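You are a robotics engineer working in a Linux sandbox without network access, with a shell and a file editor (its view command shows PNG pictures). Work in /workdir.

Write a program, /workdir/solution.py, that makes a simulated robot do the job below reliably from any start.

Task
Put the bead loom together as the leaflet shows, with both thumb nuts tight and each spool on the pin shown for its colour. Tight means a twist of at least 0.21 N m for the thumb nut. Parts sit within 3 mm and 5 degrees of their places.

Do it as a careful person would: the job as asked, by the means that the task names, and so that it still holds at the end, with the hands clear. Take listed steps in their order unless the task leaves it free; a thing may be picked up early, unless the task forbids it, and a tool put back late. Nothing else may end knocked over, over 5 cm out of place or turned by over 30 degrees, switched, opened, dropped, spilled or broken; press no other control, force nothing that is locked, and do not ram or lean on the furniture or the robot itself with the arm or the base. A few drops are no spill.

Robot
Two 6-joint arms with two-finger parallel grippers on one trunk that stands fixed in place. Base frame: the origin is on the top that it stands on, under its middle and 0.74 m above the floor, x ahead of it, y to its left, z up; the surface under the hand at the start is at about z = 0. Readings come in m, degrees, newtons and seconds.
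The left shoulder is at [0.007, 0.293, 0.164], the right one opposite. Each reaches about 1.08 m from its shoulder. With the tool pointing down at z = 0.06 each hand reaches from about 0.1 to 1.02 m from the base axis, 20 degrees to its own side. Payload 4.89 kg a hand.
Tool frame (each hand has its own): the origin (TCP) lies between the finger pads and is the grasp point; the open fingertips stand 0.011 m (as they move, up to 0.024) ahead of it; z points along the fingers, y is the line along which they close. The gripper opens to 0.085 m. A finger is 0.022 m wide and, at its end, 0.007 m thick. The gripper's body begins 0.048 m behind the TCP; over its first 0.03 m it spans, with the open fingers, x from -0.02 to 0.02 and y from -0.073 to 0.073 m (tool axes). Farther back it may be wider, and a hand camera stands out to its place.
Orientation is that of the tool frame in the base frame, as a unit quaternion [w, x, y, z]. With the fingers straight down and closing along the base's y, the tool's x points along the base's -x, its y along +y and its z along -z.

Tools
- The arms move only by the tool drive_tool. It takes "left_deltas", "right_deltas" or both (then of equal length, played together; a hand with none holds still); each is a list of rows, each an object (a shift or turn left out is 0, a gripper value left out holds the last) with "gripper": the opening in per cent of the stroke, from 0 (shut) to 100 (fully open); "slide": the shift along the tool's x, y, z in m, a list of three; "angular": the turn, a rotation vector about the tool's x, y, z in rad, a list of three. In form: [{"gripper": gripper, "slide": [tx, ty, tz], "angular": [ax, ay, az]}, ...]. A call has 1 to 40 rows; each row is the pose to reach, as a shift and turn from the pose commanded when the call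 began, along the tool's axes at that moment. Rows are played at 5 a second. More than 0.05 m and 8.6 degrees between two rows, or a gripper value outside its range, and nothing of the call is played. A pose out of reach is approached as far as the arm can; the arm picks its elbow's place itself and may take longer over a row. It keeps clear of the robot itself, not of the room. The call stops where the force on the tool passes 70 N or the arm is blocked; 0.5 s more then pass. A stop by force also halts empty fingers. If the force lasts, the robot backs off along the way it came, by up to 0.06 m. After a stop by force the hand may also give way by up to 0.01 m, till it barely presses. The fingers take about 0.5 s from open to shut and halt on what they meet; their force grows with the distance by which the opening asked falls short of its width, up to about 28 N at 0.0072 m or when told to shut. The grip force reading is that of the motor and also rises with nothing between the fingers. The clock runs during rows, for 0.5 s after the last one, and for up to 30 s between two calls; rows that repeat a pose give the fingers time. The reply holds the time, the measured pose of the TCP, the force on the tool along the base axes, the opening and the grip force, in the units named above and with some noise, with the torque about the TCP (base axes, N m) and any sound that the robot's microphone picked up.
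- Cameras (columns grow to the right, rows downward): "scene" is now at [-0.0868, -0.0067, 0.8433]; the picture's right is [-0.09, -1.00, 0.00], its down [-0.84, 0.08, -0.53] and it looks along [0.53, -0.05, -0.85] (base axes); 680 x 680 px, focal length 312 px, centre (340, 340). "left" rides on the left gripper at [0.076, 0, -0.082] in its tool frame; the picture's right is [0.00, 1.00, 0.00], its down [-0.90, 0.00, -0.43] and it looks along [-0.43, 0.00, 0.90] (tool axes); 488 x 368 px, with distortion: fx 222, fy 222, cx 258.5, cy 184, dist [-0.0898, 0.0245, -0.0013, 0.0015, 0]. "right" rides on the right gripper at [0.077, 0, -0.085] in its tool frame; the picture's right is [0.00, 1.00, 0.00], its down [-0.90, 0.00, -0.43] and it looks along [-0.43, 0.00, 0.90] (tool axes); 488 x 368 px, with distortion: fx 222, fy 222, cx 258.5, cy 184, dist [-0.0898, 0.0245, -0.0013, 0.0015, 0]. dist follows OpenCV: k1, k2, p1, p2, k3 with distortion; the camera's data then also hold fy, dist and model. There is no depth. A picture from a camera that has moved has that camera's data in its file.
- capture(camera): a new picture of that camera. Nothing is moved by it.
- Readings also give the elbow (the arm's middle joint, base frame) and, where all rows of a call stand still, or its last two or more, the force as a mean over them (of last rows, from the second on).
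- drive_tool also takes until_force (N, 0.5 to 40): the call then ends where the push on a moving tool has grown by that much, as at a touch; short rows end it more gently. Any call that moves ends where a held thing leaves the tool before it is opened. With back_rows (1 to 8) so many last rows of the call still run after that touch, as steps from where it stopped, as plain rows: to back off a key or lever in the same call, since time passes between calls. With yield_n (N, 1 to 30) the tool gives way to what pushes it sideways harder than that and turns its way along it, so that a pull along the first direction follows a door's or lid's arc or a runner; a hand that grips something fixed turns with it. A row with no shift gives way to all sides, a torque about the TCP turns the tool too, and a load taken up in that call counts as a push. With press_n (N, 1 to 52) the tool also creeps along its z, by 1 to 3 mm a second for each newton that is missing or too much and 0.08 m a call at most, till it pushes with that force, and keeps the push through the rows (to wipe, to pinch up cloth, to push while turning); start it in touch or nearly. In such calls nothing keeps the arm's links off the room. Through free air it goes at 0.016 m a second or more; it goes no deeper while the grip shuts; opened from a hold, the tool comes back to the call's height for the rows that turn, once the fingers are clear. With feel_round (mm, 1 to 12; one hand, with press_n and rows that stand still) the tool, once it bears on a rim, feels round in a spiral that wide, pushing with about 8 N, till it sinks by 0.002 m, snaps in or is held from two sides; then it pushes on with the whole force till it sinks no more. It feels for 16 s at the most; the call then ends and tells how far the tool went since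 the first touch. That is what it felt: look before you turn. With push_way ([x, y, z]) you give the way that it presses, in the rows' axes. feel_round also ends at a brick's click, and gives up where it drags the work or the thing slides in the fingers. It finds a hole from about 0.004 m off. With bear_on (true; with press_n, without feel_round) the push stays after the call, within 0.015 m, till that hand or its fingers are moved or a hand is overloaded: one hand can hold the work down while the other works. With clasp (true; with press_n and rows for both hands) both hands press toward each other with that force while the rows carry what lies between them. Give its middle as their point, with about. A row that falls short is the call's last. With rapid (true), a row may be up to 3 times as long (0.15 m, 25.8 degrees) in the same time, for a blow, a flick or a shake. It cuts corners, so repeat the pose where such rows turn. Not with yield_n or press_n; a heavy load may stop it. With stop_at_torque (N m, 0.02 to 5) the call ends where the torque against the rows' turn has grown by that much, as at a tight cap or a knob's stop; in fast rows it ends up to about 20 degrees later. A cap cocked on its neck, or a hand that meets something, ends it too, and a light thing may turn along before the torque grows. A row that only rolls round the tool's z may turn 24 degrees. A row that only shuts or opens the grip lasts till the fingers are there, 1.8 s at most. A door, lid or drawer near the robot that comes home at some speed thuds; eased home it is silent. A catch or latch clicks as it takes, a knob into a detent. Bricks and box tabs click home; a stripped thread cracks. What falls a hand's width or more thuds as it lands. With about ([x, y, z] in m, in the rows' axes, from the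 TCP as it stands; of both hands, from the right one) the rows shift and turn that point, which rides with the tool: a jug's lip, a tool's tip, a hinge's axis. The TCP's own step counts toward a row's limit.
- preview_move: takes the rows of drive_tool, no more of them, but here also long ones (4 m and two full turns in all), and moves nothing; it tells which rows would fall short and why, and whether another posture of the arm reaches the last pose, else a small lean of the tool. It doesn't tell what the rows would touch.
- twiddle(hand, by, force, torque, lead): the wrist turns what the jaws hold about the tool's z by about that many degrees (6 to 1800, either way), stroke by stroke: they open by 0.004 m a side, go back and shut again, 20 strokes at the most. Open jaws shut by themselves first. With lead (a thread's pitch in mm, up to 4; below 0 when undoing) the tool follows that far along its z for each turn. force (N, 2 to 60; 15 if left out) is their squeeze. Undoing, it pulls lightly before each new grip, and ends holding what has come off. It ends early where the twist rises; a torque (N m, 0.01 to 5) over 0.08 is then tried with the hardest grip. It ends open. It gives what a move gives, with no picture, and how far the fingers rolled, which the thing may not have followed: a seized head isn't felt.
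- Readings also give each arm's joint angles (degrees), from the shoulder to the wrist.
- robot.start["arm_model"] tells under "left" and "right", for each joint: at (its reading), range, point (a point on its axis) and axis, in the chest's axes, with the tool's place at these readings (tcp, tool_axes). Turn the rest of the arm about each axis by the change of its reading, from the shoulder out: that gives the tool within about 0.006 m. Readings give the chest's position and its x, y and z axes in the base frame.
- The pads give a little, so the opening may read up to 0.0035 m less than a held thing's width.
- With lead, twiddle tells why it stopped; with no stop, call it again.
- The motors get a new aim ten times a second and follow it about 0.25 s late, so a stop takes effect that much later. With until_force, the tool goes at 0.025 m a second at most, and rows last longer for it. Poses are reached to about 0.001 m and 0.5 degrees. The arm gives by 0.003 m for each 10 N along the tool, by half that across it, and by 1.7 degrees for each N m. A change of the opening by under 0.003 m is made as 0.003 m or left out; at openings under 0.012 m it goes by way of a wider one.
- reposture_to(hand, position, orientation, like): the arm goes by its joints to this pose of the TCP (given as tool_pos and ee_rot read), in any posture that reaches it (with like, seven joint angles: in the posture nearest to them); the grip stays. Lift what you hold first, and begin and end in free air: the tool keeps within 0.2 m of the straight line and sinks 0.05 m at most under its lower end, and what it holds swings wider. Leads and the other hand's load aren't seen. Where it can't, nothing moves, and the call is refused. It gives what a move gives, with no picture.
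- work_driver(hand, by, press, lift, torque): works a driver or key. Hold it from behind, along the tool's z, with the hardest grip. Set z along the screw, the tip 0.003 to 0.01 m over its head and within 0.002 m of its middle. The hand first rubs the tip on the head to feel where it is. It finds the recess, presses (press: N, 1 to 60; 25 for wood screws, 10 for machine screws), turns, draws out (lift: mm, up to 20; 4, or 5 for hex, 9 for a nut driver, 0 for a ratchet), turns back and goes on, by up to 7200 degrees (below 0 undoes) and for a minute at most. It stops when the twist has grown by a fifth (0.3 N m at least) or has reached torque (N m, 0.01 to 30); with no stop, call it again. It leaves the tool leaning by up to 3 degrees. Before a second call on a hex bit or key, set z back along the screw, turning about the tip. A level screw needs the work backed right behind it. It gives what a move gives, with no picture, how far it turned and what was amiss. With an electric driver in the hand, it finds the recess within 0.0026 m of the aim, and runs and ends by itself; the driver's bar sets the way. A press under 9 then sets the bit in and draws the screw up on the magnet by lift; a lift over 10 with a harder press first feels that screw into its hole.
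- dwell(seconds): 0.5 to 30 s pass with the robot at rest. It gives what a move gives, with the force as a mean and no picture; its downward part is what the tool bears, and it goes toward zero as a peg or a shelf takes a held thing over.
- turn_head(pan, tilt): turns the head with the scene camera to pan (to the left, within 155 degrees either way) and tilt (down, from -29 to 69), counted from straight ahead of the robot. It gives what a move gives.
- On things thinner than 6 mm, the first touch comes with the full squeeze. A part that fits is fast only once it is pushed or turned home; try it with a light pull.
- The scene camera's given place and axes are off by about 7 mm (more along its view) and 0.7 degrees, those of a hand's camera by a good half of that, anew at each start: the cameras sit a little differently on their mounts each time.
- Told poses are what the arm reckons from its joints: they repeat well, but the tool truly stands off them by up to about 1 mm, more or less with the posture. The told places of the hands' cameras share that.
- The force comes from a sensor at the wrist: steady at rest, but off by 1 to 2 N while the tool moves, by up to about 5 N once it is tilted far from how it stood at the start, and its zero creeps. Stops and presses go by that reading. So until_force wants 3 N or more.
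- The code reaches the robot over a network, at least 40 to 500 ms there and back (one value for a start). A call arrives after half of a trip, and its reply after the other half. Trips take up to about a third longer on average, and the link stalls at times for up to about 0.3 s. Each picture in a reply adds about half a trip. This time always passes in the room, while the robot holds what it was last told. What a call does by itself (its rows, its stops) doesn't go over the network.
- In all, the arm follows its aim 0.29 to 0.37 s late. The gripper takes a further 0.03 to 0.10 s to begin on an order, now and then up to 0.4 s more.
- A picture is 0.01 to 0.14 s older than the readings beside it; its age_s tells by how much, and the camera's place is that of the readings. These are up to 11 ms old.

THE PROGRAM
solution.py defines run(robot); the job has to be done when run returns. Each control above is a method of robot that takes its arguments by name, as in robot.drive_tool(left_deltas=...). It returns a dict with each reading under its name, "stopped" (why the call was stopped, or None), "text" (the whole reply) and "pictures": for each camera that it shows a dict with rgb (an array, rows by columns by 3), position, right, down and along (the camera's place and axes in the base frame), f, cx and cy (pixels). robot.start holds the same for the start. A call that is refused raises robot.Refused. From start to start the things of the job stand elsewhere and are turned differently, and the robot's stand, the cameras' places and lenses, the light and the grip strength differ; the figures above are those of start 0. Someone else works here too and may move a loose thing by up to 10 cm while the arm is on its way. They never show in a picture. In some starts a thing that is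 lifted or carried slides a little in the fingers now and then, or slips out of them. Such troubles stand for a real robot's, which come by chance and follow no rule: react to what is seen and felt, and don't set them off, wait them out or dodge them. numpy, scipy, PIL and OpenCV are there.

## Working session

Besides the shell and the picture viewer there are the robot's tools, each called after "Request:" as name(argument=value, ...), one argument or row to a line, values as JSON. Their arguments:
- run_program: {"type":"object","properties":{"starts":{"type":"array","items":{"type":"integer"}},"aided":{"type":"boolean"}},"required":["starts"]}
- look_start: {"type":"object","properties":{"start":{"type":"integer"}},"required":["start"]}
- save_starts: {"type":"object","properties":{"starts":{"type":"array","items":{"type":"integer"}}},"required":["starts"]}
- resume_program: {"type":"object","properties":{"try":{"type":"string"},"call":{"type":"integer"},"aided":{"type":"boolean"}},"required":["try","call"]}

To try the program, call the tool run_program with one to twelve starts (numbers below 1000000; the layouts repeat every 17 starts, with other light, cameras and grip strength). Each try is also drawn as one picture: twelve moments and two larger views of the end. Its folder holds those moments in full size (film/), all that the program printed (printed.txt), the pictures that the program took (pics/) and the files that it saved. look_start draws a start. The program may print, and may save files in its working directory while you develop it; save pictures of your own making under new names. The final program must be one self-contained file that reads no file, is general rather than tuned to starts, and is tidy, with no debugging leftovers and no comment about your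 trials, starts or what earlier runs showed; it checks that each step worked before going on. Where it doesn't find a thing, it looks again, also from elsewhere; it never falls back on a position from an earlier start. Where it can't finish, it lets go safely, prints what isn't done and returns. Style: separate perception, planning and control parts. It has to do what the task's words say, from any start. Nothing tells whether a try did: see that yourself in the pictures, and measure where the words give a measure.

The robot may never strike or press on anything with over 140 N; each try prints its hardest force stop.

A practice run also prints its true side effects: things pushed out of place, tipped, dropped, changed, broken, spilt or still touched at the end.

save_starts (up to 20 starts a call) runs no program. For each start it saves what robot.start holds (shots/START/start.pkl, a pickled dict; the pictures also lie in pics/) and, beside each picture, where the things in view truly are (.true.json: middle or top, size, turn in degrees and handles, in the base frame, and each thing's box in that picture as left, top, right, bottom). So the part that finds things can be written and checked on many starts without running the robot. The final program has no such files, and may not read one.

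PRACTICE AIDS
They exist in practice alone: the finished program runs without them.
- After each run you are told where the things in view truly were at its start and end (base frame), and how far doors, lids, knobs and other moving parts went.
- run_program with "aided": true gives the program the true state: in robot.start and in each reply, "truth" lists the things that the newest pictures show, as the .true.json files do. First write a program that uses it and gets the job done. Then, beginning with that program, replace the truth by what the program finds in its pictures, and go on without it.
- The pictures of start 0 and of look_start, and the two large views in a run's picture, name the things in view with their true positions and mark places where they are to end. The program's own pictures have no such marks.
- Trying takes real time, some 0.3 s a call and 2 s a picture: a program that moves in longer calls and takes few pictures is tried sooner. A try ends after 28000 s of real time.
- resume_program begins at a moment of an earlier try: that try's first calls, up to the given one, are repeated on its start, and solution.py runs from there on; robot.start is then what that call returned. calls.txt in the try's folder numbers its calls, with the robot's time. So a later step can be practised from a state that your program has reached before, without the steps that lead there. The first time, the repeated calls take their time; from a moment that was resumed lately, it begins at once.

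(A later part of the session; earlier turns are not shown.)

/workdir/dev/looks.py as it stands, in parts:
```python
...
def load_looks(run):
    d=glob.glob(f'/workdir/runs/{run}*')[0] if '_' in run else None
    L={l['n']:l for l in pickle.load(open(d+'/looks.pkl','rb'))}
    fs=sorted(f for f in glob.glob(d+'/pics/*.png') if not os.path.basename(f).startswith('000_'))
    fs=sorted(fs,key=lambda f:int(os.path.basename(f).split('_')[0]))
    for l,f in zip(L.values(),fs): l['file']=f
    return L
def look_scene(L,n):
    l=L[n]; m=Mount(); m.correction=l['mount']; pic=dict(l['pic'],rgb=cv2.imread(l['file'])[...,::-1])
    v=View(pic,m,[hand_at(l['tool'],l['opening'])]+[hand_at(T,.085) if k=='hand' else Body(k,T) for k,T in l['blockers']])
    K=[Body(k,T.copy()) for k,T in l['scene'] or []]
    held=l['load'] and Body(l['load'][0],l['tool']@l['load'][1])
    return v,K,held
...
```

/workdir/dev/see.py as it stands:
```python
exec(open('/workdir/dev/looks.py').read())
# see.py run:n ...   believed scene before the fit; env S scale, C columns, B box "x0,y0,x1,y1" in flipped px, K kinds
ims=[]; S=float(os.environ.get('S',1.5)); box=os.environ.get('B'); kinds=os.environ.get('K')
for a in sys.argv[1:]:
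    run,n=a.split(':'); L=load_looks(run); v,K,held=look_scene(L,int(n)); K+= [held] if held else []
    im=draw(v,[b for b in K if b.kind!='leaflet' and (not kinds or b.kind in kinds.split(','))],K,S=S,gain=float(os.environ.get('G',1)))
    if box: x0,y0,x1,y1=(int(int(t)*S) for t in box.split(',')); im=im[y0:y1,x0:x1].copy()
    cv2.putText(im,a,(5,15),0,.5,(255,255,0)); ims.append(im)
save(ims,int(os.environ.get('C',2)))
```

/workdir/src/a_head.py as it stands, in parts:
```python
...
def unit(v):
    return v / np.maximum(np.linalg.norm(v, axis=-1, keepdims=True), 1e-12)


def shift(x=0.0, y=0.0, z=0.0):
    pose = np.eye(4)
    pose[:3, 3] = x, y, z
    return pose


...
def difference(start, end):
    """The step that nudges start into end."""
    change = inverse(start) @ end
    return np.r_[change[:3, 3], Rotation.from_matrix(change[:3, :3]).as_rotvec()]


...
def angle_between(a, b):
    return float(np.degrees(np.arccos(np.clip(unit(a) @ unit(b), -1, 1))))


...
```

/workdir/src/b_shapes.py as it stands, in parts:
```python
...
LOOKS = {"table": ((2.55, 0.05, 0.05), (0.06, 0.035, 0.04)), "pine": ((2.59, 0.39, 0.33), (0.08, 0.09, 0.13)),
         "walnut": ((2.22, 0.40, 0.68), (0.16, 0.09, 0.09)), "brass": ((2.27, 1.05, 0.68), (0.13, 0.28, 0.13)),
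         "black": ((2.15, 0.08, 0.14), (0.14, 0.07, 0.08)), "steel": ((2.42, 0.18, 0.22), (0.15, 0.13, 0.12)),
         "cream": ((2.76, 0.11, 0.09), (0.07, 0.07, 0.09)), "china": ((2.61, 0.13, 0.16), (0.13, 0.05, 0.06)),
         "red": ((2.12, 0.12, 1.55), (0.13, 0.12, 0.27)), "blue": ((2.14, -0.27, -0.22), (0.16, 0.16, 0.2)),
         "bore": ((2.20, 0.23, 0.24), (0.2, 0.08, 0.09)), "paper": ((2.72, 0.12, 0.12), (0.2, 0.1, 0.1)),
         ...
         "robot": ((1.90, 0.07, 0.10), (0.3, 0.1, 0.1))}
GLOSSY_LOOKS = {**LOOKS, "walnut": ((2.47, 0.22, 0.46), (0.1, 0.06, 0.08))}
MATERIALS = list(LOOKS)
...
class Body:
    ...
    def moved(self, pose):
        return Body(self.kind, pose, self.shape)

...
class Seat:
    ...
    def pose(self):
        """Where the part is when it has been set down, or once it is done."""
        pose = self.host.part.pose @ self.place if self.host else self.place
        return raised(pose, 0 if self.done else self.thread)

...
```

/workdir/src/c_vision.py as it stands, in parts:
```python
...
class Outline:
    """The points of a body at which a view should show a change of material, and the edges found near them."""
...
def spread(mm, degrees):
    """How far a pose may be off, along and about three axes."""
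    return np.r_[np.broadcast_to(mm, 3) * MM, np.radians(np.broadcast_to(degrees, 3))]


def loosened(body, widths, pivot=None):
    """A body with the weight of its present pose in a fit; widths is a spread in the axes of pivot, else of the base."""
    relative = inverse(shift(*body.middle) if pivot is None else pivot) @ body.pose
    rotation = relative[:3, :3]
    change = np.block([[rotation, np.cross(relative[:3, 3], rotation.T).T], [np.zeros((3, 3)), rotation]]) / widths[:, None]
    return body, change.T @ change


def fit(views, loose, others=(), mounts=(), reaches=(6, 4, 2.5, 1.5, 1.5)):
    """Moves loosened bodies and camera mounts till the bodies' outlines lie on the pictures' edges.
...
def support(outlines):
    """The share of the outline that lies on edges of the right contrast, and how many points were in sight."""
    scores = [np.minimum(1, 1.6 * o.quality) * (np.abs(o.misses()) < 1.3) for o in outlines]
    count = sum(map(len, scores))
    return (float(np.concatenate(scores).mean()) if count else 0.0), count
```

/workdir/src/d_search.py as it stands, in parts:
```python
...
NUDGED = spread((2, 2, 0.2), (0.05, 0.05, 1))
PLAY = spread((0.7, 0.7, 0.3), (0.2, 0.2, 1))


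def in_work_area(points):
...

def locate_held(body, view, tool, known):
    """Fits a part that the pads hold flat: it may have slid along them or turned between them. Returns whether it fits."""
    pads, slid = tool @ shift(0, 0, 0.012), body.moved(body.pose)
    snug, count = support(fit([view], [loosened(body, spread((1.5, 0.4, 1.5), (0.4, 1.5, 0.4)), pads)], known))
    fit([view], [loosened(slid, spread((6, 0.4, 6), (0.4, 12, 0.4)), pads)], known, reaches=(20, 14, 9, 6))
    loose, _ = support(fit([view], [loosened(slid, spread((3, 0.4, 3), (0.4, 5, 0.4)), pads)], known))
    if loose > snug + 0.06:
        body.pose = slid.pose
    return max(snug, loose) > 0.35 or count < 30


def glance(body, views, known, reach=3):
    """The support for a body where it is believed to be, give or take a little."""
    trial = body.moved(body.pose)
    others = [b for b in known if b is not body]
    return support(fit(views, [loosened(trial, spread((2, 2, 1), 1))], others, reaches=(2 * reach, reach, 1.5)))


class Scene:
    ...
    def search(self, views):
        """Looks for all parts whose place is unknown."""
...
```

View /tmp/a.png

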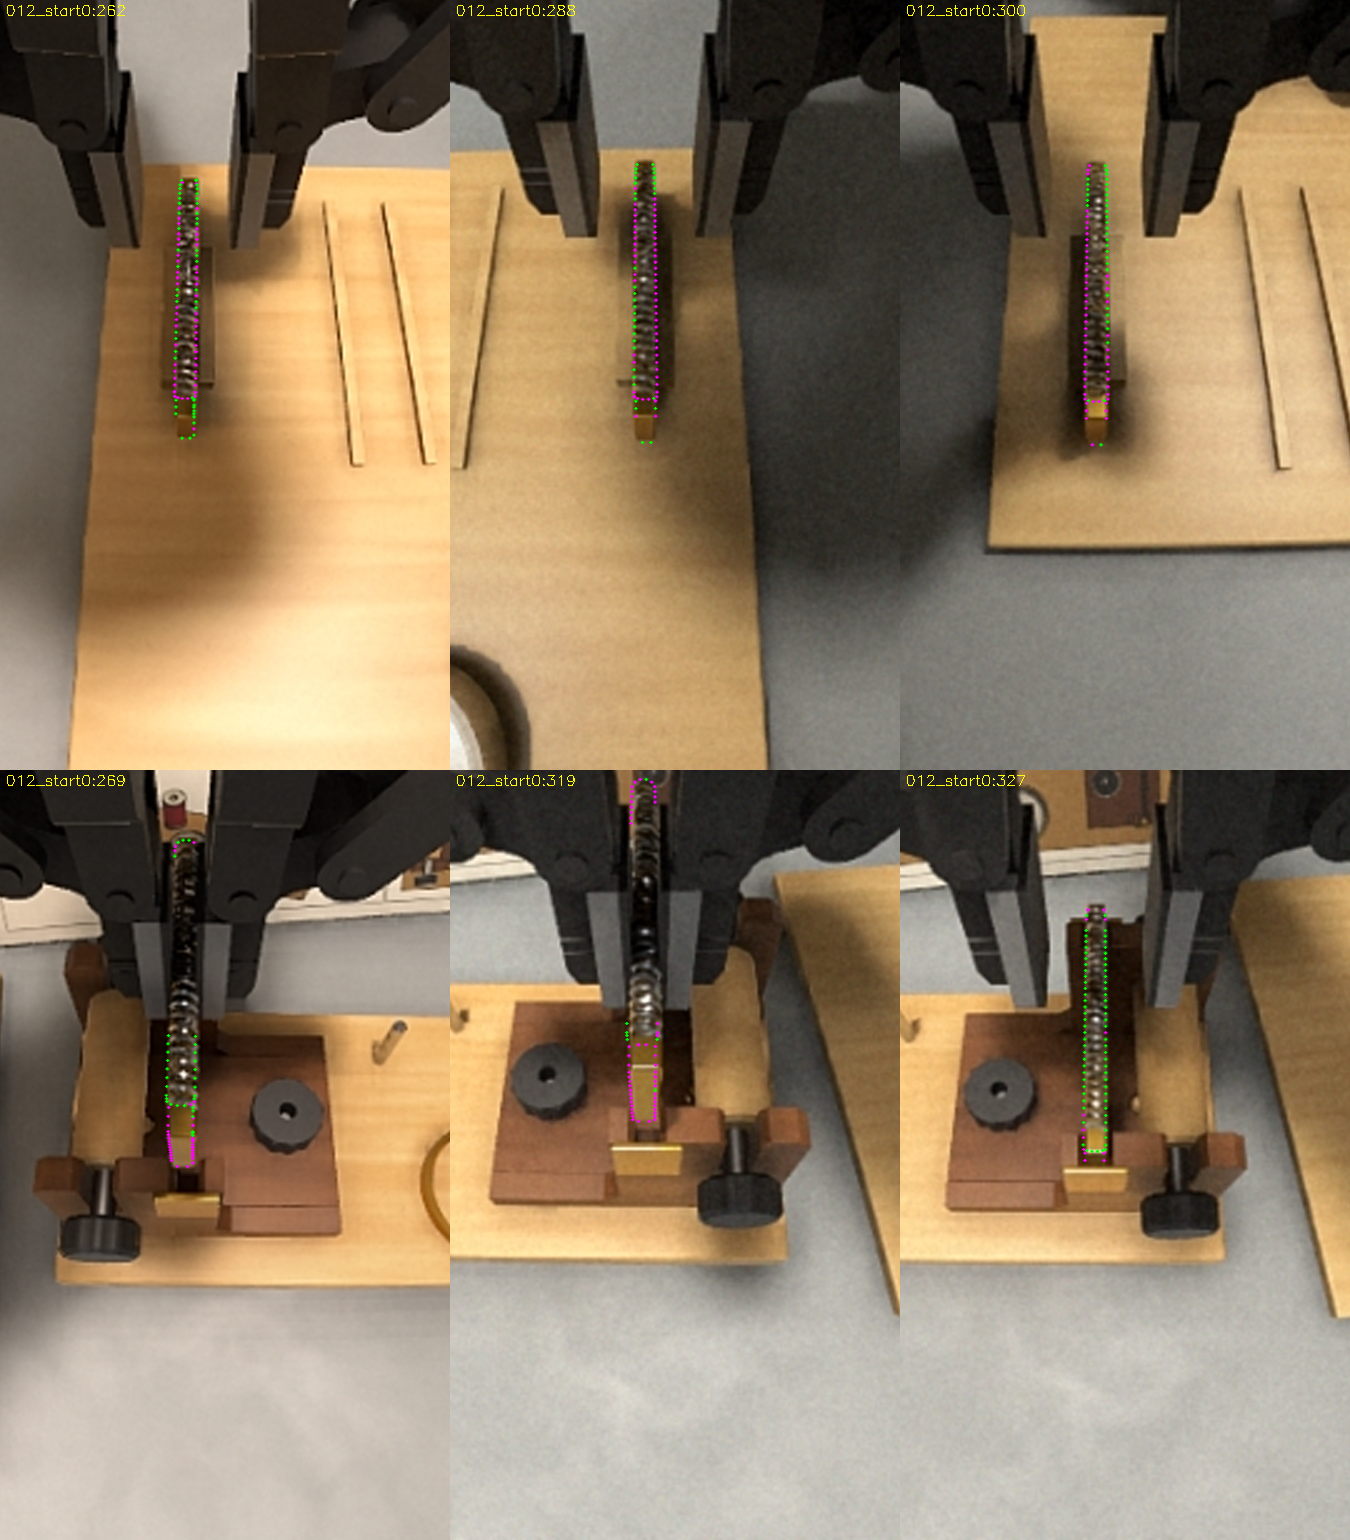

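```bash
cd /workdir; grep -n "spin_down" runs/012_start5/trace.txt runs/012_start0/trace.txt; awk '/## spin_down/{c++} c==1{print; if(++k>32) exit}' runs/012_start5/trace.txt | sed 's/  */ /g' | cut -c1-170; echo; awk '/## spin_down/{c++} c==2{print; if(/## tighten/) t=1; if(t&&++k>22) exit}' runs/012_start5/trace.txt | grep -e press_n -e until -e grip | sed 's/  */ /g' | cut -c1-200
```

```text
runs/012_start5/trace.txt:90: 91   195 ## spin_down
runs/012_start5/trace.txt:223:219   597 ## spin_down
runs/012_start0/trace.txt:95: 94   167 ## spin_down
runs/012_start0/trace.txt:168:165   332 ## spin_down
 91 195 ## spin_down
 93 200 play l 8 {'rapid': True} (323.2,39.7,128.2 y-53.2 t0.3) e [ 0.27 -0.36 0.05] F [0.1 0.1 0. ] Tz 0.02 op 0.0 
 94 202 play l 3 {} (323.2,39.8,77.9 y-53.2 t0.3) e [ 0.27 -0.26 -0.25] F [ 0.3 -0.2 -0.3] Tz 0.01 op 0.0 
 95 205 play l 12 {'until_force': 3} (323.0,39.7,74.0 y-53.2 t0.2) e [ 0.17 -0.45 -0.04] F [ 0.5 -0.1 0.5] Tz 0.01 op 0.0 stopped in row..ose now lies on the row's line, 
 96 210 play l 17 {'press_n': 5} (322.9,39.5,73.2 y-23.7 t0.2) e [-0.03 -0.56 0. ] F [-2.7 -1.3 6.1] Tz 0.00 op 0.0 
 97 211 play l 2 {} (323.1,39.8,75.1 y-23.5 t0.2) e [ 0.17 -0.26 -2.1 ] F [ 0.5 0.1 -0.4] Tz 0.00 op 0.0 
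 98 216 play l 16 {} (323.0,39.8,74.4 y-53.2 t0.4) e [ 0.07 -0.26 -1.8 ] F [ 0.5 -0.3 0.2] Tz 0.00 op 0.0 
 99 217 play l 9 {'until_force': 3} (323.1,39.9,73.3 y-53.4 t0.4) e [ 0.19 -0.25 -0.15] F [ 0.3 -0.4 0.5] Tz 0.00 op 0.0 stopped in row..ose now lies on the row's line, a
100 222 play l 17 {'press_n': 5} (323.1,39.8,72.7 y-23.7 t0.1) e [ 0.17 -0.26 0. ] F [ 0.2 -0.2 3.6] Tz 0.02 op 0.0 
101 224 play l 2 {} (323.3,39.7,75.4 y-23.5 t0.1) e [ 0.37 -0.36 -1.3 ] F [ 0.7 -0.4 -0.3] Tz -0.01 op 0.0 
102 228 play l 16 {} (322.9,40.1,74.1 y-53.3 t0.2) e [-0.03 0.04 -1.6 ] F [ 0.7 -0.5 -0.5] Tz 0.00 op 0.0 
103 230 play l 8 {'until_force': 3} (323.1,40.1,72.5 y-53.3 t0.1) e [ 0.16 0.06 -0.02] F [ 0.2 -0.6 0.4] Tz 0.00 op 0.0 stopped in row..ose now lies on the row's line, as
104 235 play l 17 {'press_n': 5} (323.8,39.4,71.7 y-23.5 t0.3) e [ 0.87 -0.66 0. ] F [ 0.6 -0.1 2.7] Tz 0.02 op 0.0 
105 237 play l 2 {} (322.9,40.0,74.2 y-23.3 t0.3) e [-0.03 -0.06 -1.5 ] F [ 0.3 0.1 -0.3] Tz 0.00 op 0.0 
106 241 play l 16 {} (323.0,40.0,73.1 y-53.5 t0.2) e [ 0.07 -0.06 -1.6 ] F [-0.1 -0.2 0.5] Tz 0.00 op 0.0 
107 243 play l 7 {'until_force': 3} (323.1,39.9,71.7 y-53.6 t0.2) e [ 0.2 -0.19 -0.02] F [ 0.1 -0.6 0.7] Tz 0.00 op 0.0 stopped in row..ose now lies on the row's line, as
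108 248 play l 17 {'press_n': 5} (323.5,39.5,70.8 y-23.5 t0.3) e [ 0.57 -0.56 0. ] F [-0.8 0.7 6.1] Tz 0.02 op 0.0 
109 249 play l 2 {} (323.4,39.2,73.1 y-23.4 t0.4) e [ 0.47 -0.86 -1.7 ] F [ 0. -0.4 0. ] Tz 0.01 op 0.0 
110 254 play l 16 {} (323.4,39.4,71.8 y-53.2 t0.1) e [ 0.47 -0.66 -2. ] F [-0.3 -0.5 0.1] Tz 0.01 op 0.0 
111 256 play l 6 {'until_force': 3} (323.3,39.6,71.0 y-53.3 t0.1) e [ 0.59 -0.77 -0.16] F [ 0. -0.4 0.5] Tz 0.00 op 0.0 stopped in row..ose now lies on the row's line, as
112 261 play l 17 {'press_n': 5} (323.4,38.9,70.2 y-23.5 t0.2) e [ 0.47 -1.16 0. ] F [-3.1 -1.6 6.8] Tz 0.01 op 0.0 
113 262 play l 2 {} (323.5,39.7,72.3 y-23.3 t0.1) e [ 0.57 -0.36 -1.9 ] F [ 0.3 -0.5 -0.1] Tz 0.00 op 0.0 
114 267 play l 16 {} (323.5,39.7,71.9 y-53.3 t0.3) e [ 0.57 -0.36 -1.3 ] F [-0.2 -0.2 -0.1] Tz 0.01 op 0.0 
115 268 play l 6 {'until_force': 3} (323.5,39.6,70.4 y-53.3 t0.2) e [ 0.84 -0.63 -0.12] F [ 0.2 -0.2 0.3] Tz 0.00 op 0.0 stopped in row..ose now lies on the row's line, a
116 273 play l 17 {'press_n': 5} (324.0,39.4,69.9 y-23.4 t0.2) e [ 1.07 -0.66 0. ] F [-0.1 0.2 3.9] Tz 0.02 op 0.0 
117 275 play l 2 {} (324.0,39.4,72.3 y-23.3 t0.4) e [ 1.07 -0.66 -1.6 ] F [ 0.6 -0.1 -0.2] Tz -0.01 op 0.0 
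118 277 play l 3 {} (323.7,39.5,127.1 y-23.3 t0.4) e [ 0.77 -0.56 -1.8 ] F [ 0.3 0.2 -0.7] Tz -0.02 op 0.0 
118 277 ## tighten
120 284 play l 27 {'rapid': True} (323.5,39.4,115.9 y-175.5 t0.1) e [ 0.57 -0.66 -1.96] F [ 0.1 -0.7 -0.2] Tz 0.01 op 36.7 
121 286 play l 3 {} (323.7,39.2,76.7 y-175.5 t0.1) e [ 0.77 -0.86 -1.16] F [ 0.9 -0.3 0.3] Tz 0.00 op 36.7 
122 288 play l 7 {'until_force': 5} (323.1,39.7,58.2 y-175.5 t0.1) e [ 0.94 -1.23 -0.82] F [ 0.3 -0.6 0.3] Tz 0.01 op 36.7 
123 290 play l 4 {} (324.0,39.1,56.6 y-159.9 t0.1) e [ 1.07 -0.96 -1.26] F [ 0.2 -0.1 0. ] Tz 0.01 op 36.7 
124 292 grip 0 -> 27.2 F [-1. 0.5 0.6] 33.6

223 612 play r 13 {'until_force': 3} (336.6,-130.4,74.2 y11.4 t0.3) e [-0.35 -0.17 -0.08] F [0.3 0.2 0.9] Tz 0.00 op 0.0 stopped in row..ose now lies on the row's line, as far along as the tool got
224 617 play r 17 {'press_n': 5} (336.5,-130.1,73.5 y41.5 t0.2) e [-0.22 0.2 0. ] F [1.1 2. 6.4] Tz -0.02 op 0.0 
227 624 play r 9 {'until_force': 3} (336.3,-130.1,73.6 y11.5 t0.1) e [-0.53 0.29 -0.07] F [ 0. -0.5 0.7] Tz -0.01 op 0.0 stopped in row..ose now lies on the row's line, as far along as the tool got
228 629 play r 17 {'press_n': 5} (336.0,-130.3,72.7 y41.6 t0.1) e [-0.72 -0. 0. ] F [ 0.7 -0.2 3.5] Tz -0.01 op 0.0 
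231 637 play r 9 {'until_force': 3} (336.4,-130.3,72.8 y11.4 t0.2) e [-0.67 0.15 -0.23] F [ 0.2 -0.1 0.1] Tz -0.01 op 0.0 stopped in row..ose now lies on the row's line, as far along as the tool got
232 642 play r 17 {'press_n': 5} (336.4,-129.9,71.8 y41.5 t0.1) e [-0.32 0.4 0. ] F [-0.4 -0.1 3.8] Tz 0.00 op 0.0 
235 650 play r 8 {'until_force': 3} (335.7,-129.8,72.0 y11.5 t0.0) e [-1.31 0.63 -0.22] F [ 0.1 -0.3 0.5] Tz -0.02 op 0.0 stopped in row..ose now lies on the row's line, as far along as the tool got
236 654 play r 17 {'press_n': 5} (336.5,-129.7,71.2 y41.3 t0.3) e [-0.22 0.6 0. ] F [ 3. -0.1 5.4] Tz 0.01 op 0.0 
239 662 play r 6 {'until_force': 3} (335.9,-130.0,71.0 y11.7 t0.1) e [-1.37 0.56 -0.22] F [ 0.5 -0.5 1.1] Tz -0.02 op 0.0 stopped in row..ose now lies on the row's line, as far along as the tool got
240 667 play r 17 {'press_n': 5} (335.3,-129.3,70.0 y41.3 t0.1) e [-1.42 1. 0. ] F [-0.7 0.1 4.3] Tz 0.00 op 0.0 
243 675 play r 6 {'until_force': 3} (336.0,-129.7,70.3 y11.6 t0.1) e [-1.43 1. -0.69] F [ 0.5 -0.2 0.6] Tz -0.02 op 0.0 stopped in row..ose now lies on the row's line, as far along as the tool got
244 680 play r 17 {'press_n': 5} (335.8,-129.9,69.4 y41.2 t0.3) e [-0.92 0.4 0. ] F [ 3.5 -1. 5.9] Tz 0.02 op 0.0 
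247 688 play r 5 {'until_force': 3} (335.6,-129.9,69.7 y11.6 t0.1) e [-1.81 0.71 -0.95] F [ 0. -0.4 0.9] Tz -0.02 op 0.0 stopped in row..ose now lies on the row's line, as far along as the tool got
248 692 play r 17 {'press_n': 5} (335.4,-130.1,68.7 y41.4 t0.2) e [-1.32 0.2 0. ] F [ 0.3 -1.3 3.3] Tz 0.01 op 0.0 
251 700 play r 5 {'until_force': 3} (335.7,-130.0,68.8 y11.6 t0.1) e [-1.82 0.45 -0.78] F [ 0.2 -0.5 0.8] Tz -0.02 op 0.0 stopped in row..ose now lies on the row's line, as far along as the tool got
252 706 play r 17 {'press_n': 5} (334.5,-129.0,68.5 y41.3 t0.2) e [-2.22 1.3 0. ] F [-0.7 0.6 4.3] Tz -0.01 op 0.0 
258 719 play r 7 {'until_force': 5} (336.8,-129.7,57.7 y-176.1 t0.0) e [-2.15 0.78 -1.66] F [-0.2 0.3 0. ] Tz -0.02 op 36.7 
260 722 grip 0 -> 27.5 F [-0.2 0.4 0.7] 33.2
261 734 play r 37 {'press_n': 12, 'stop_at_torque': 0.33} (334.7,-129.3,55.6 y172.8 t0.4) e [-2.02 1. 0. ] F [1. 0.1 0.3] Tz -0.22 op 26.9 stopped in row..the amount asked; the commanded pose is now t
262 735 grip 37 -> 37.2 F [ 0.4 0. -0.2] 0.2
264 739 grip 0 -> 27.2 F [-1.6 -2.1 1.7] 34.1
265 742 play r 37 {'press_n': 12, 'stop_at_torque': 0.33} (334.8,-129.3,57.6 y-163.7 t0.4) e [-1.92 1. 0. ] F [0.2 1.2 0.2] Tz -0.20 op 27.2 stopped in row..the amount asked; the commanded pose is now
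266 744 grip 37 -> 36.4 F [0.1 0.1 0.3] 0.0
273 758 play r 10 {'until_force': 5} (435.8,-384.2,38.3 y-179.8 t0.1) e [-0.65 1.94 1.32] F [ 0.4 -0.1 0.2] Tz -0.01 op 39.3 
274 759 grip 0 -> 21.6 F [0.1 0. 0.8] 34.0
```

```bash
cd /workdir; python3 - <<'E'
import re
def sub(path, old, new):
    s=open(path).read(); assert s.count(old)==1,(path,old[:60],s.count(old)); open(path,'w').write(s.replace(old,new))
s=open('src/d_search.py').read()
a=s.index('def locate_held'); b=s.index('def glance')
s=s[:a]+'''def locate_held(body, view, tool, known):
    """Fits a part that the pads hold flat: it may have slid down them or turned between them. Returns whether it fits."""
    pads, downward = tool @ shift(0, 0, 0.012), unit(tool[2, 1] * tool[:3, 1] - Z)

    def refined(trial, doubt):
        share, count = support(fit([view], [loosened(trial, GRIPPED, pads)], known, reaches=(4, 2.5, 1.5, 1.5)))
        return share - doubt, count, trial.pose

    options = [refined(body.moved(shift(*(slip * downward)) @ body.pose), 0.07 * (slip > 0)) for slip in (0, 0.003, 0.006, 0.009)]
    turned = body.moved(body.pose)
    fit([view], [loosened(turned, spread((6, 0.4, 6), (0.4, 12, 0.4)), pads)], known, reaches=(20, 14, 9, 6, 4))
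    options += [option for option in [refined(turned, 0.15)] if option[0] > 0.55]
    share, count, body.pose = max(options, key=lambda option: option[0])
    return share > 0.3 or count < 30


'''+s[b:]
s=s.replace("PLAY = spread((0.7, 0.7, 0.3), (0.2, 0.2, 1))\n","PLAY = spread((0.7, 0.7, 0.3), (0.2, 0.2, 1))\nGRIPPED = spread((1, 0.4, 1.2), (0.4, 1.5, 0.4))\n")
open('src/d_search.py','w').write(s)
E
cat > dev/held.py <<'E'
exec(open('/workdir/dev/looks.py').read())
NAMES=dict(frame='end frame', nut='thumb nut', roller='warp roller', comb='spring comb', red='thread spool', blue='thread spool', dish='bead dish')
np.set_printoptions(precision=1)
for run in sys.argv[1:]:
    L=load_looks(run); prev=None
    for n,l in L.items():
        if l['load'] and l['truth'] and not (prev and prev['load']) and (not os.environ.get('K') or l['load'][0] in os.environ['K']):
            v,K,b=look_scene(L,n); ts=[t for t in l['truth'] if t['name']==NAMES[b.kind]]
            if ts:
                t=min(ts,key=lambda t:np.linalg.norm(t['centre']-b.middle)); R=l['tool'][:3,:3]; d0=(t['centre']-b.middle)@R*1000; p0=b.pose.copy()
                ok=locate_held(b,v,l['tool'],K); d1=(t['centre']-b.middle)@R*1000; o=Outline(v,b,K+[b]); o.search(1.5)
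                print(run[-6:],n,b.kind,ok,'%.2f/%d'%support([o]),'prior err',d0,'post',d1,'rot %.1f'%np.degrees(np.linalg.norm(difference(p0,b.pose)[3:])),'tilt %.0f true %d'%(angle_between(b.pose[:3,2],Z),t['tilt']))
        prev=l
E
python3 dev/held.py 011_start0 011_start1 011_start5 012_start0 012_start1 012_start5 | grep -v -e " nut " -e roller
```

```text
start0 49 frame True 0.74/239 prior err [-0.  -0.1  0. ] post [ 0.2 -0.   1. ] rot 0.2 tilt 0 true 0
start0 117 frame True 0.88/194 prior err [0.3 0.5 1.5] post [0.3 0.1 1.6] rot 0.1 tilt 0 true 0
start1 49 frame True 0.78/242 prior err [0.2 0.4 6.9] post [1.2 0.9 1.8] rot 0.3 tilt 0 true 0
start1 80 frame True 0.64/253 prior err [0.5 0.4 5.5] post [-0.4  0.9  0.3] rot 0.7 tilt 1 true 1
start5 49 frame True 0.82/288 prior err [-0.4 -1.   0.6] post [-0.  -0.6  1.1] rot 0.5 tilt 1 true 1
start5 68 frame True 0.60/242 prior err [ 0.6 -0.5 -0.1] post [ 0.4 -1.2 -0. ] rot 0.3 tilt 0 true 0
start0 49 frame True 0.73/237 prior err [ 0.1 -0.5  0. ] post [ 0.5 -0.7  0.9] rot 0.2 tilt 0 true 0
start0 69 frame True 0.87/193 prior err [-0.3  0.3  0.7] post [-0.7 -0.1  1.3] rot 0.1 tilt 0 true 0
start0 269 comb True 0.59/71 prior err [ 0.6  0.4 -0.7] post [ 0.7  0.6 -0.4] rot 0.6 tilt 1 true 2
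start0 319 comb False 0.40/63 prior err [ 1.1 -0.4  0.1] post [ 0.9 -0.2 -9. ] rot 0.3 tilt 1 true 0
start1 49 frame True 0.77/235 prior err [ 0.3 -0.4  0.7] post [ 1.1 -0.2  1.7] rot 0.4 tilt 0 true 0
start1 69 frame True 0.63/241 prior err [0.2 0.6 1.1] post [-0.1  1.4  1.6] rot 0.4 tilt 1 true 0
start1 269 comb False 0.22/76 prior err [2.3 0.6 0.6] post [2.7 1.  0.7] rot 0.3 tilt 0 true 0
start1 316 comb True 0.30/78 prior err [1.3 0.3 4. ] post [1.2 0.9 3.7] rot 0.3 tilt 0 true 0
start1 344 comb True 0.70/46 prior err [ 1.8  0.4 -1.8] post [ 1.8  0.5 -1.3] rot 0.2 tilt 0 true 3
start1 367 comb True 0.64/49 prior err [0.7 0.5 0.5] post [1.1 1.1 0.8] rot 0.3 tilt 0 true 1
start1 383 red True 0.59/65 prior err [-0.5 -0.4 -0. ] post [-0.2 -0.1  0.1] rot 0.6 tilt 179 true 0
start1 412 red True 0.54/83 prior err [-0.  -0.5  2.4] post [ 0.1 -0.7  2.1] rot 0.1 tilt 179 true 1
start1 459 blue True 0.76/68 prior err [ 0.7 -0.3 -0.1] post [ 0.9 -0.2 -0.5] rot 0.3 tilt 1 true 0
start1 477 red True 0.72/71 prior err [ 1.1 -0.5  2.1] post [ 1.  -0.2  1.5] rot 1.4 tilt 179 true 1
start1 496 dish True 0.79/162 prior err [ 0.5 -0.1  0.5] post [ 3.6  0.6 -0.7] rot 1.1 tilt 1 true 0
start5 49 frame True 0.81/276 prior err [-0.2 -1.   1.2] post [ 0.4 -0.4  1.6] rot 0.5 tilt 1 true 1
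start5 67 frame True 0.58/246 prior err [ 0.5 -0.9  0.1] post [ 0.  -1.5  0.4] rot 0.4 tilt 0 true 0
start5 312 comb True 0.47/60 prior err [ 0.8 -0.3  0.4] post [ 1.1 -0.3 -2.3] rot 0.3 tilt 0 true 0
start5 359 comb True 0.55/58 prior err [0.7 0.4 1.3] post [ 0.6  0.4 -1.6] rot 0.5 tilt 0 true 0
start5 406 comb True 0.52/62 prior err [ 1.6  0.4 -1.2] post [ 1.3  0.5 -1.5] rot 0.9 tilt 1 true 1
start5 424 comb True 0.45/45 prior err [ 1.4  0.4 -1.7] post [ 1.4  0.2 -1.7] rot 0.4 tilt 0 true 8
start5 471 comb True 0.71/41 prior err [3.4 0.7 0. ] post [ 3.4  0.2 -2.5] rot 0.2 tilt 0 true 2
start5 518 comb True 0.68/41 prior err [ 2.3  0.9 -1.6] post [ 2.3  0.7 -1.3] rot 0.5 tilt 1 true 1
start5 537 red True 0.57/79 prior err [-0.1  0.2  0.6] post [ 0.7 -0.1  1.2] rot 1.4 tilt 179 true 0
start5 555 blue True 0.71/80 prior err [ 0.3  0.5 -0.4] post [ 0.7  0.9 -0.5] rot 0.2 tilt 180 true 0
start5 573 dish True 0.87/171 prior err [ 0.6 -0.3 -0.3] post [ 1.7 -0.5 -0.4] rot 1.2 tilt 1 true 0
```

```bash
cd /workdir; S=2.5 C=3 B=140,60,320,290 K=dish,red python3 dev/see.py 012_start1:496 012_start5:573 012_start1:412
```

```text
(no output)
```

View /tmp/a.png

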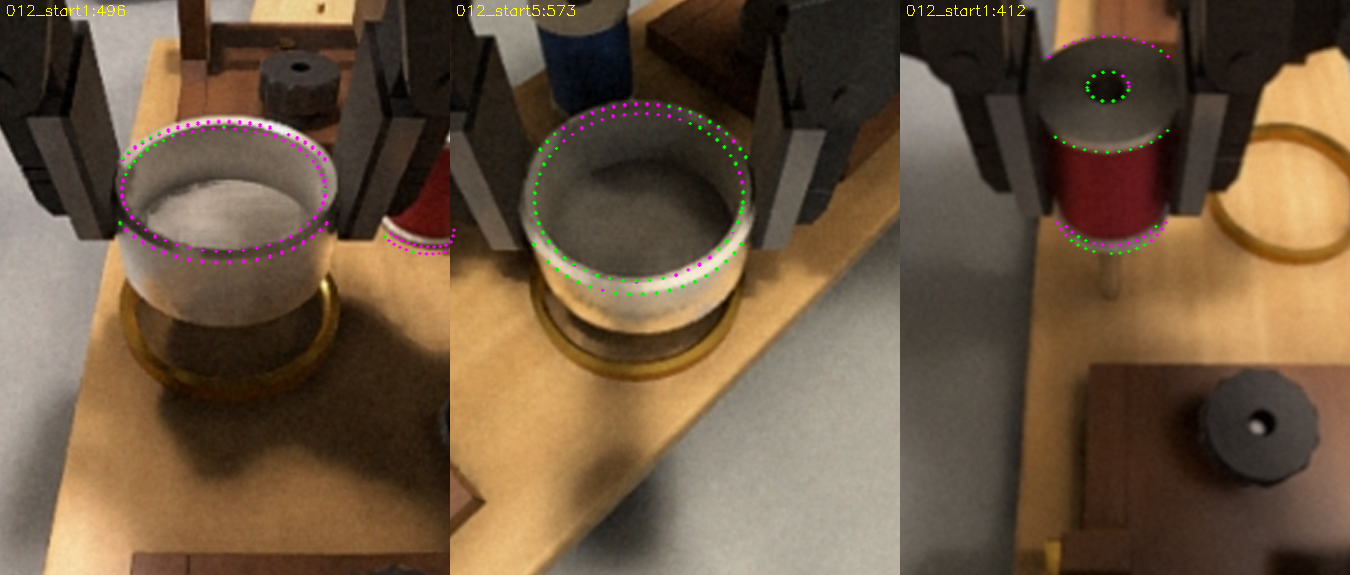

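```bash
cd /workdir; cat > dev/ed.py <<'E'
def sub(path, old, new):
    path='/workdir/src/'+path; s=open(path).read(); assert s.count(old)==1,(path,old[:60],s.count(old)); open(path,'w').write(s.replace(old,new))
def between(path, start, end, new):
    path='/workdir/src/'+path; s=open(path).read(); assert s.count(start)==1,(path,start,s.count(start)); a=s.index(start); b=s.index(end,a+1) if end else len(s); open(path,'w').write(s[:a]+new+s[b:])
E
python3 - <<'E'
exec(open('/workdir/dev/ed.py').read())
sub('b_shapes.py','''GLOSSY_LOOKS = {**LOOKS, "walnut": ((2.47, 0.22, 0.46), (0.1, 0.06, 0.08))}''','''GLOSSY_LOOKS = {**LOOKS, "walnut": ((2.47, 0.22, 0.46), (0.1, 0.06, 0.08)), "rim": ((2.35, 0.13, 0.14), (0.1, 0.06, 0.07))}''')
E
K=dish python3 dev/held.py 012_start1 012_start5; cat dev/t8.py dev/all8.sh; cat dev/data.py | head -70
```

```text
start1 496 dish True 0.82/155 prior err [ 0.5 -0.1  0.5] post [0.9 0.5 1.2] rot 1.0 tilt 1 true 0
start5 573 dish True 0.87/171 prior err [ 0.6 -0.3 -0.3] post [ 1.7 -0.5 -0.4] rot 1.2 tilt 1 true 0
exec(open('/workdir/dev/lib.py').read()); exec(open('/workdir/dev/data.py').read())
def shoulder(side,T):
    ch=Chain(np.array([.06,.42 if side=='left' else -.42,.164]))
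    return Body('shoulder',flat_pose(*ch.shoulder[:2],0,ch.posture(T)[0]+90-90*ch.inward))
for s in map(int,sys.argv[1:]):
    _,_,G=load_gt(s); V,M=load_survey(SURVEYS[s])
    for v in V: v.blockers+= [shoulder(v.side,v.blockers[0].pose), shoulder('right',hand_pose((.36,-.38,.28),0)) if v.side=='left' else shoulder('left',hand_pose((.36,.38,.28),-90))]
    t=time.time()
    S=[Survey(v,[]) for v in V]; boards=find_boards(S); bed=find_bed(S,boards); leaf=find_leaflet(S)
    def err(b):
        g=min((g for g in G if g.kind==b.kind),key=lambda g:np.linalg.norm(g.middle-b.middle)); ax=1 if b.kind=='roller' else 2
        e=angle_between(g.pose[:3,ax],b.pose[:3,ax]); y=wrap(heading(g.pose[:3,0])-heading(b.pose[:3,0]))
        if b.kind in('roller','red','blue'): e=min(e,180-e)
        if b.kind in('comb','board'): y=wrap(2*y)/2
        return '%s %.1f/%.0f%s'%(b.kind,np.linalg.norm(g.middle-b.middle)*1000,e,'/%.0f'%y if b.kind in('bed','board','frame','comb','leaflet') else '')
    
    K=boards+[bed,leaf]
    fit(V,[loosened(b,LYING) for b in boards+[bed]],K,list(M.values()),reaches=(12,10,6,4)); turn_bed_right(V,bed,K[:2])
    fit(V,[loosened(leaf,spread((10,20,.1),(.05,.05,3)))],K,reaches=(14,10,6,4))
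    fit(V,[loosened(b,LYING) for b in K],K,list(M.values()),reaches=(4,2.5,1.5,1.5))
    print(s,'none? order',read_spool_order(V,leaf)) if read_spool_order(V,leaf)!=('red','blue') else None
    S=[Survey(v,K) for v in V]
    for k in ('frame','frame','red','blue','dish','roller','roller','comb','comb','nut','nut'):
        t1=time.time(); b=find_part(k,S,K)
        if b is None: print(s,'   none',k); continue
        print(s,err(b),'%.2f/%d'%support([(o.search(1.5),o)[1] for o in (Outline(v,b,K) for v in V)]),'%.1fs'%(time.time()-t1)); K.append(b)
        for x in S: x.add([b])
    print(s,'total %.0fs'%(time.time()-t))
(python3 /tmp/t8.py 0 1 2 3 4 5 6 7 > /tmp/o1.txt 2>&1 &  python3 /tmp/t8.py 8 9 10 11 12 14 15 16 > /tmp/o2.txt 2>&1; wait); cat /tmp/o1.txt /tmp/o2.txt | awk '/total/{t=t" "$3; next} /none|Error|File/{print; next} {split($3,a,"/"); if (a[1]>2.0 || a[2]>4 || a[3]>3 || a[3]<-3) print} END{print t}'
def load_survey(run):
    log=pickle.load(open(f'/workdir/runs/{run}/log.pkl','rb')); mounts={s:Mount() for s in SIDES}
    views=[View(p,mounts[s],[hand_at(T,op)]) for s,p,T,op in log]
    for v,l in zip(views,log): v.side=l[0]
    return views,mounts
SURVEYS={int(d.split('start')[1]):d.split('/')[-1] for d in glob.glob('/workdir/runs/00[89]_*')}
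def truth_body(t,side_colour=None):
    c=np.array(t['centre']); n=t['name']; yaw=t['yaw']; z0=t['foot_top_z'][0]
    if n=='loom bed': return Body('bed',flat_pose(c[0],c[1],0,yaw))
    if n=='parts board': return Body('board',flat_pose(c[0],c[1],0,yaw))
    if n=='leaflet': return Body('leaflet',flat_pose(c[0],c[1],0,yaw+90)@shift(-.0965)) if c[2]<.3 else None
    if n=='end frame': return Body('frame',flat_pose(c[0],c[1],c[2]-.035,yaw))
    if n=='warp roller': return Body('roller',flat_pose(*c,yaw))
    if n=='spring comb': return Body('comb',flat_pose(c[0],c[1],c[2]-.016,yaw))
    if n=='bead dish': return Body('dish',flat_pose(c[0],c[1],c[2]-.01,yaw))
    if n=='thumb nut': return Body('nut',flat_pose(*c,0)@turn(X,t['tilt'])@shift(0,0,-.008))
    if n=='thread spool': return Body('blue' if c[1]>0 else 'red',flat_pose(*c,0)@turn(Y,0 if t['tilt']<45 else 90)@turn(X,0 if t['tilt']<45 else 90)@turn(Y,0 if t['tilt']<45 else 0))
def layout_truth(s):
    out=[]
    for f in glob.glob(f'/workdir/shots/{s}/pics/*.true.json')+glob.glob(f'/workdir/shots/{s+17}/pics/*.true.json')+glob.glob(f'/workdir/shots/{s+34}/pics/*.true.json'):
        d=json.load(open(f))
        for t in (d if isinstance(d,list) else d['things']):
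            if not any(u['name']==t['name'] and np.linalg.norm(np.subtract(u['centre'],t['centre']))<.01 for u in out): out.append(t)
    out+=EXTRA.get(s,[])
    return [b for b in map(truth_body,out) if b]
def _t(n,c,yaw=0): return dict(name=n,centre=c,yaw=yaw,tilt=0,foot_top_z=[0,0])
EXTRA={0:[_t('thread spool',[.223,-.335,.027]),_t('bead dish',[.213,-.393,.019])],4:[_t('thread spool',[.184,.46,.027])],6:[_t('thread spool',[.226,-.353,.027]),_t('bead dish',[.229,-.422,.019])],
 8:[_t('thumb nut',[.25,-.305,.017])],11:[_t('thread spool',[.215,-.318,.027]),_t('bead dish',[.229,-.422,.019])]}
BOARDS={0:(.295,.29,-90),7:(.245,.29,-90),12:(.295,.29,-90),15:(.295,.24,-90),6:(.295,.29,-90),9:(.295,.39,-90),10:(.393,.238,-89),14:(.295,.24,-90),16:(.295,.34,-90),13:(.295,.29,-90)}
for _s,_b in BOARDS.items(): EXTRA.setdefault(_s,[]).append(_t('parts board',[_b[0],_b[1],.009],_b[2]))
def dedupe(bs):
    out=[]
    for b in bs:
        if not any(o.kind==b.kind and distance(o.pose,b.pose)<.01 for o in out): out.append(b)
    return out
def load_gt(s):
    V,M=load_survey(SURVEYS[s]); bs,ms=pickle.load(open('/workdir/dev/gt.pkl','rb'))[s]
    for k in M: M[k].correction=ms[k]
    return V,M,[Body(k,T) for k,T in bs]
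def edge_report(outlines,kind,minn=60):
    """per-edge offsets (mm, body axes) that would cancel the misses"""
    sh=SHAPES[kind]; P=sh.edge_points; T=sh.edge_tangents
    brk=np.r_[0,np.cumsum((np.linalg.norm(np.diff(P,axis=0),axis=1)>sh.spacing*MM*2.2)|(np.sum(T[1:]*T[:-1],1)<.8))]
    from scipy.spatial import cKDTree
    tree=cKDTree(P); acc={}
    for o in outlines:
        if o.body.kind!=kind: continue
        d,i=tree.query(o.points); m=o.misses(); J=o.slopes()[0][:,:3]*MM; w=o.quality/(1+(m/.8)**2)**2
        for k in range(len(m)):
            if o.quality[k]<.3: continue
            if d[k]<1e-6:
                e=brk[i[k]]; pts=P[brk==e]; t=T[brk==e]
                if np.abs(t@t[0]).min()<.9:
                    c=pts.mean(0); ax=unit(np.cross(t[0],t[2])); ax*=np.sign(ax.sum()); row=[J[k]@unit(o.points[k]-c),J[k]@ax,0]; key=('rim',*np.round(c/MM,1),round(np.linalg.norm(pts[0]-c)/MM,1))
                else: row=J[k]; key=('edge',*np.round(pts.mean(0)/MM,1),'xyz'[np.argmax(np.abs(t[0]))])
            else:
                rs=sh.round_sides; q=o.points[k]-rs[:,:3]; j=np.argmin(np.abs(np.linalg.norm(q,axis=1)-rs[:,6])+np.abs(np.sum(q*rs[:,3:6],1)))
                row=[J[k]@unit(q[j]),0,0]; key=('side',round(rs[j,6]/MM,1))
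            acc.setdefault(key,[]).append((*row,m[k],w[k]))
    for key in sorted(acc,key=str):
        a=np.array(acc[key])
        if len(a)<minn: continue
        A=a[:,:3]; x=-np.linalg.solve(A.T@(a[:,4:]*A)+3*np.eye(3),A.T@(a[:,4]*a[:,3]))
        print('  ',kind,' '.join(str(k) for k in key),len(a),np.round(x,2))
```

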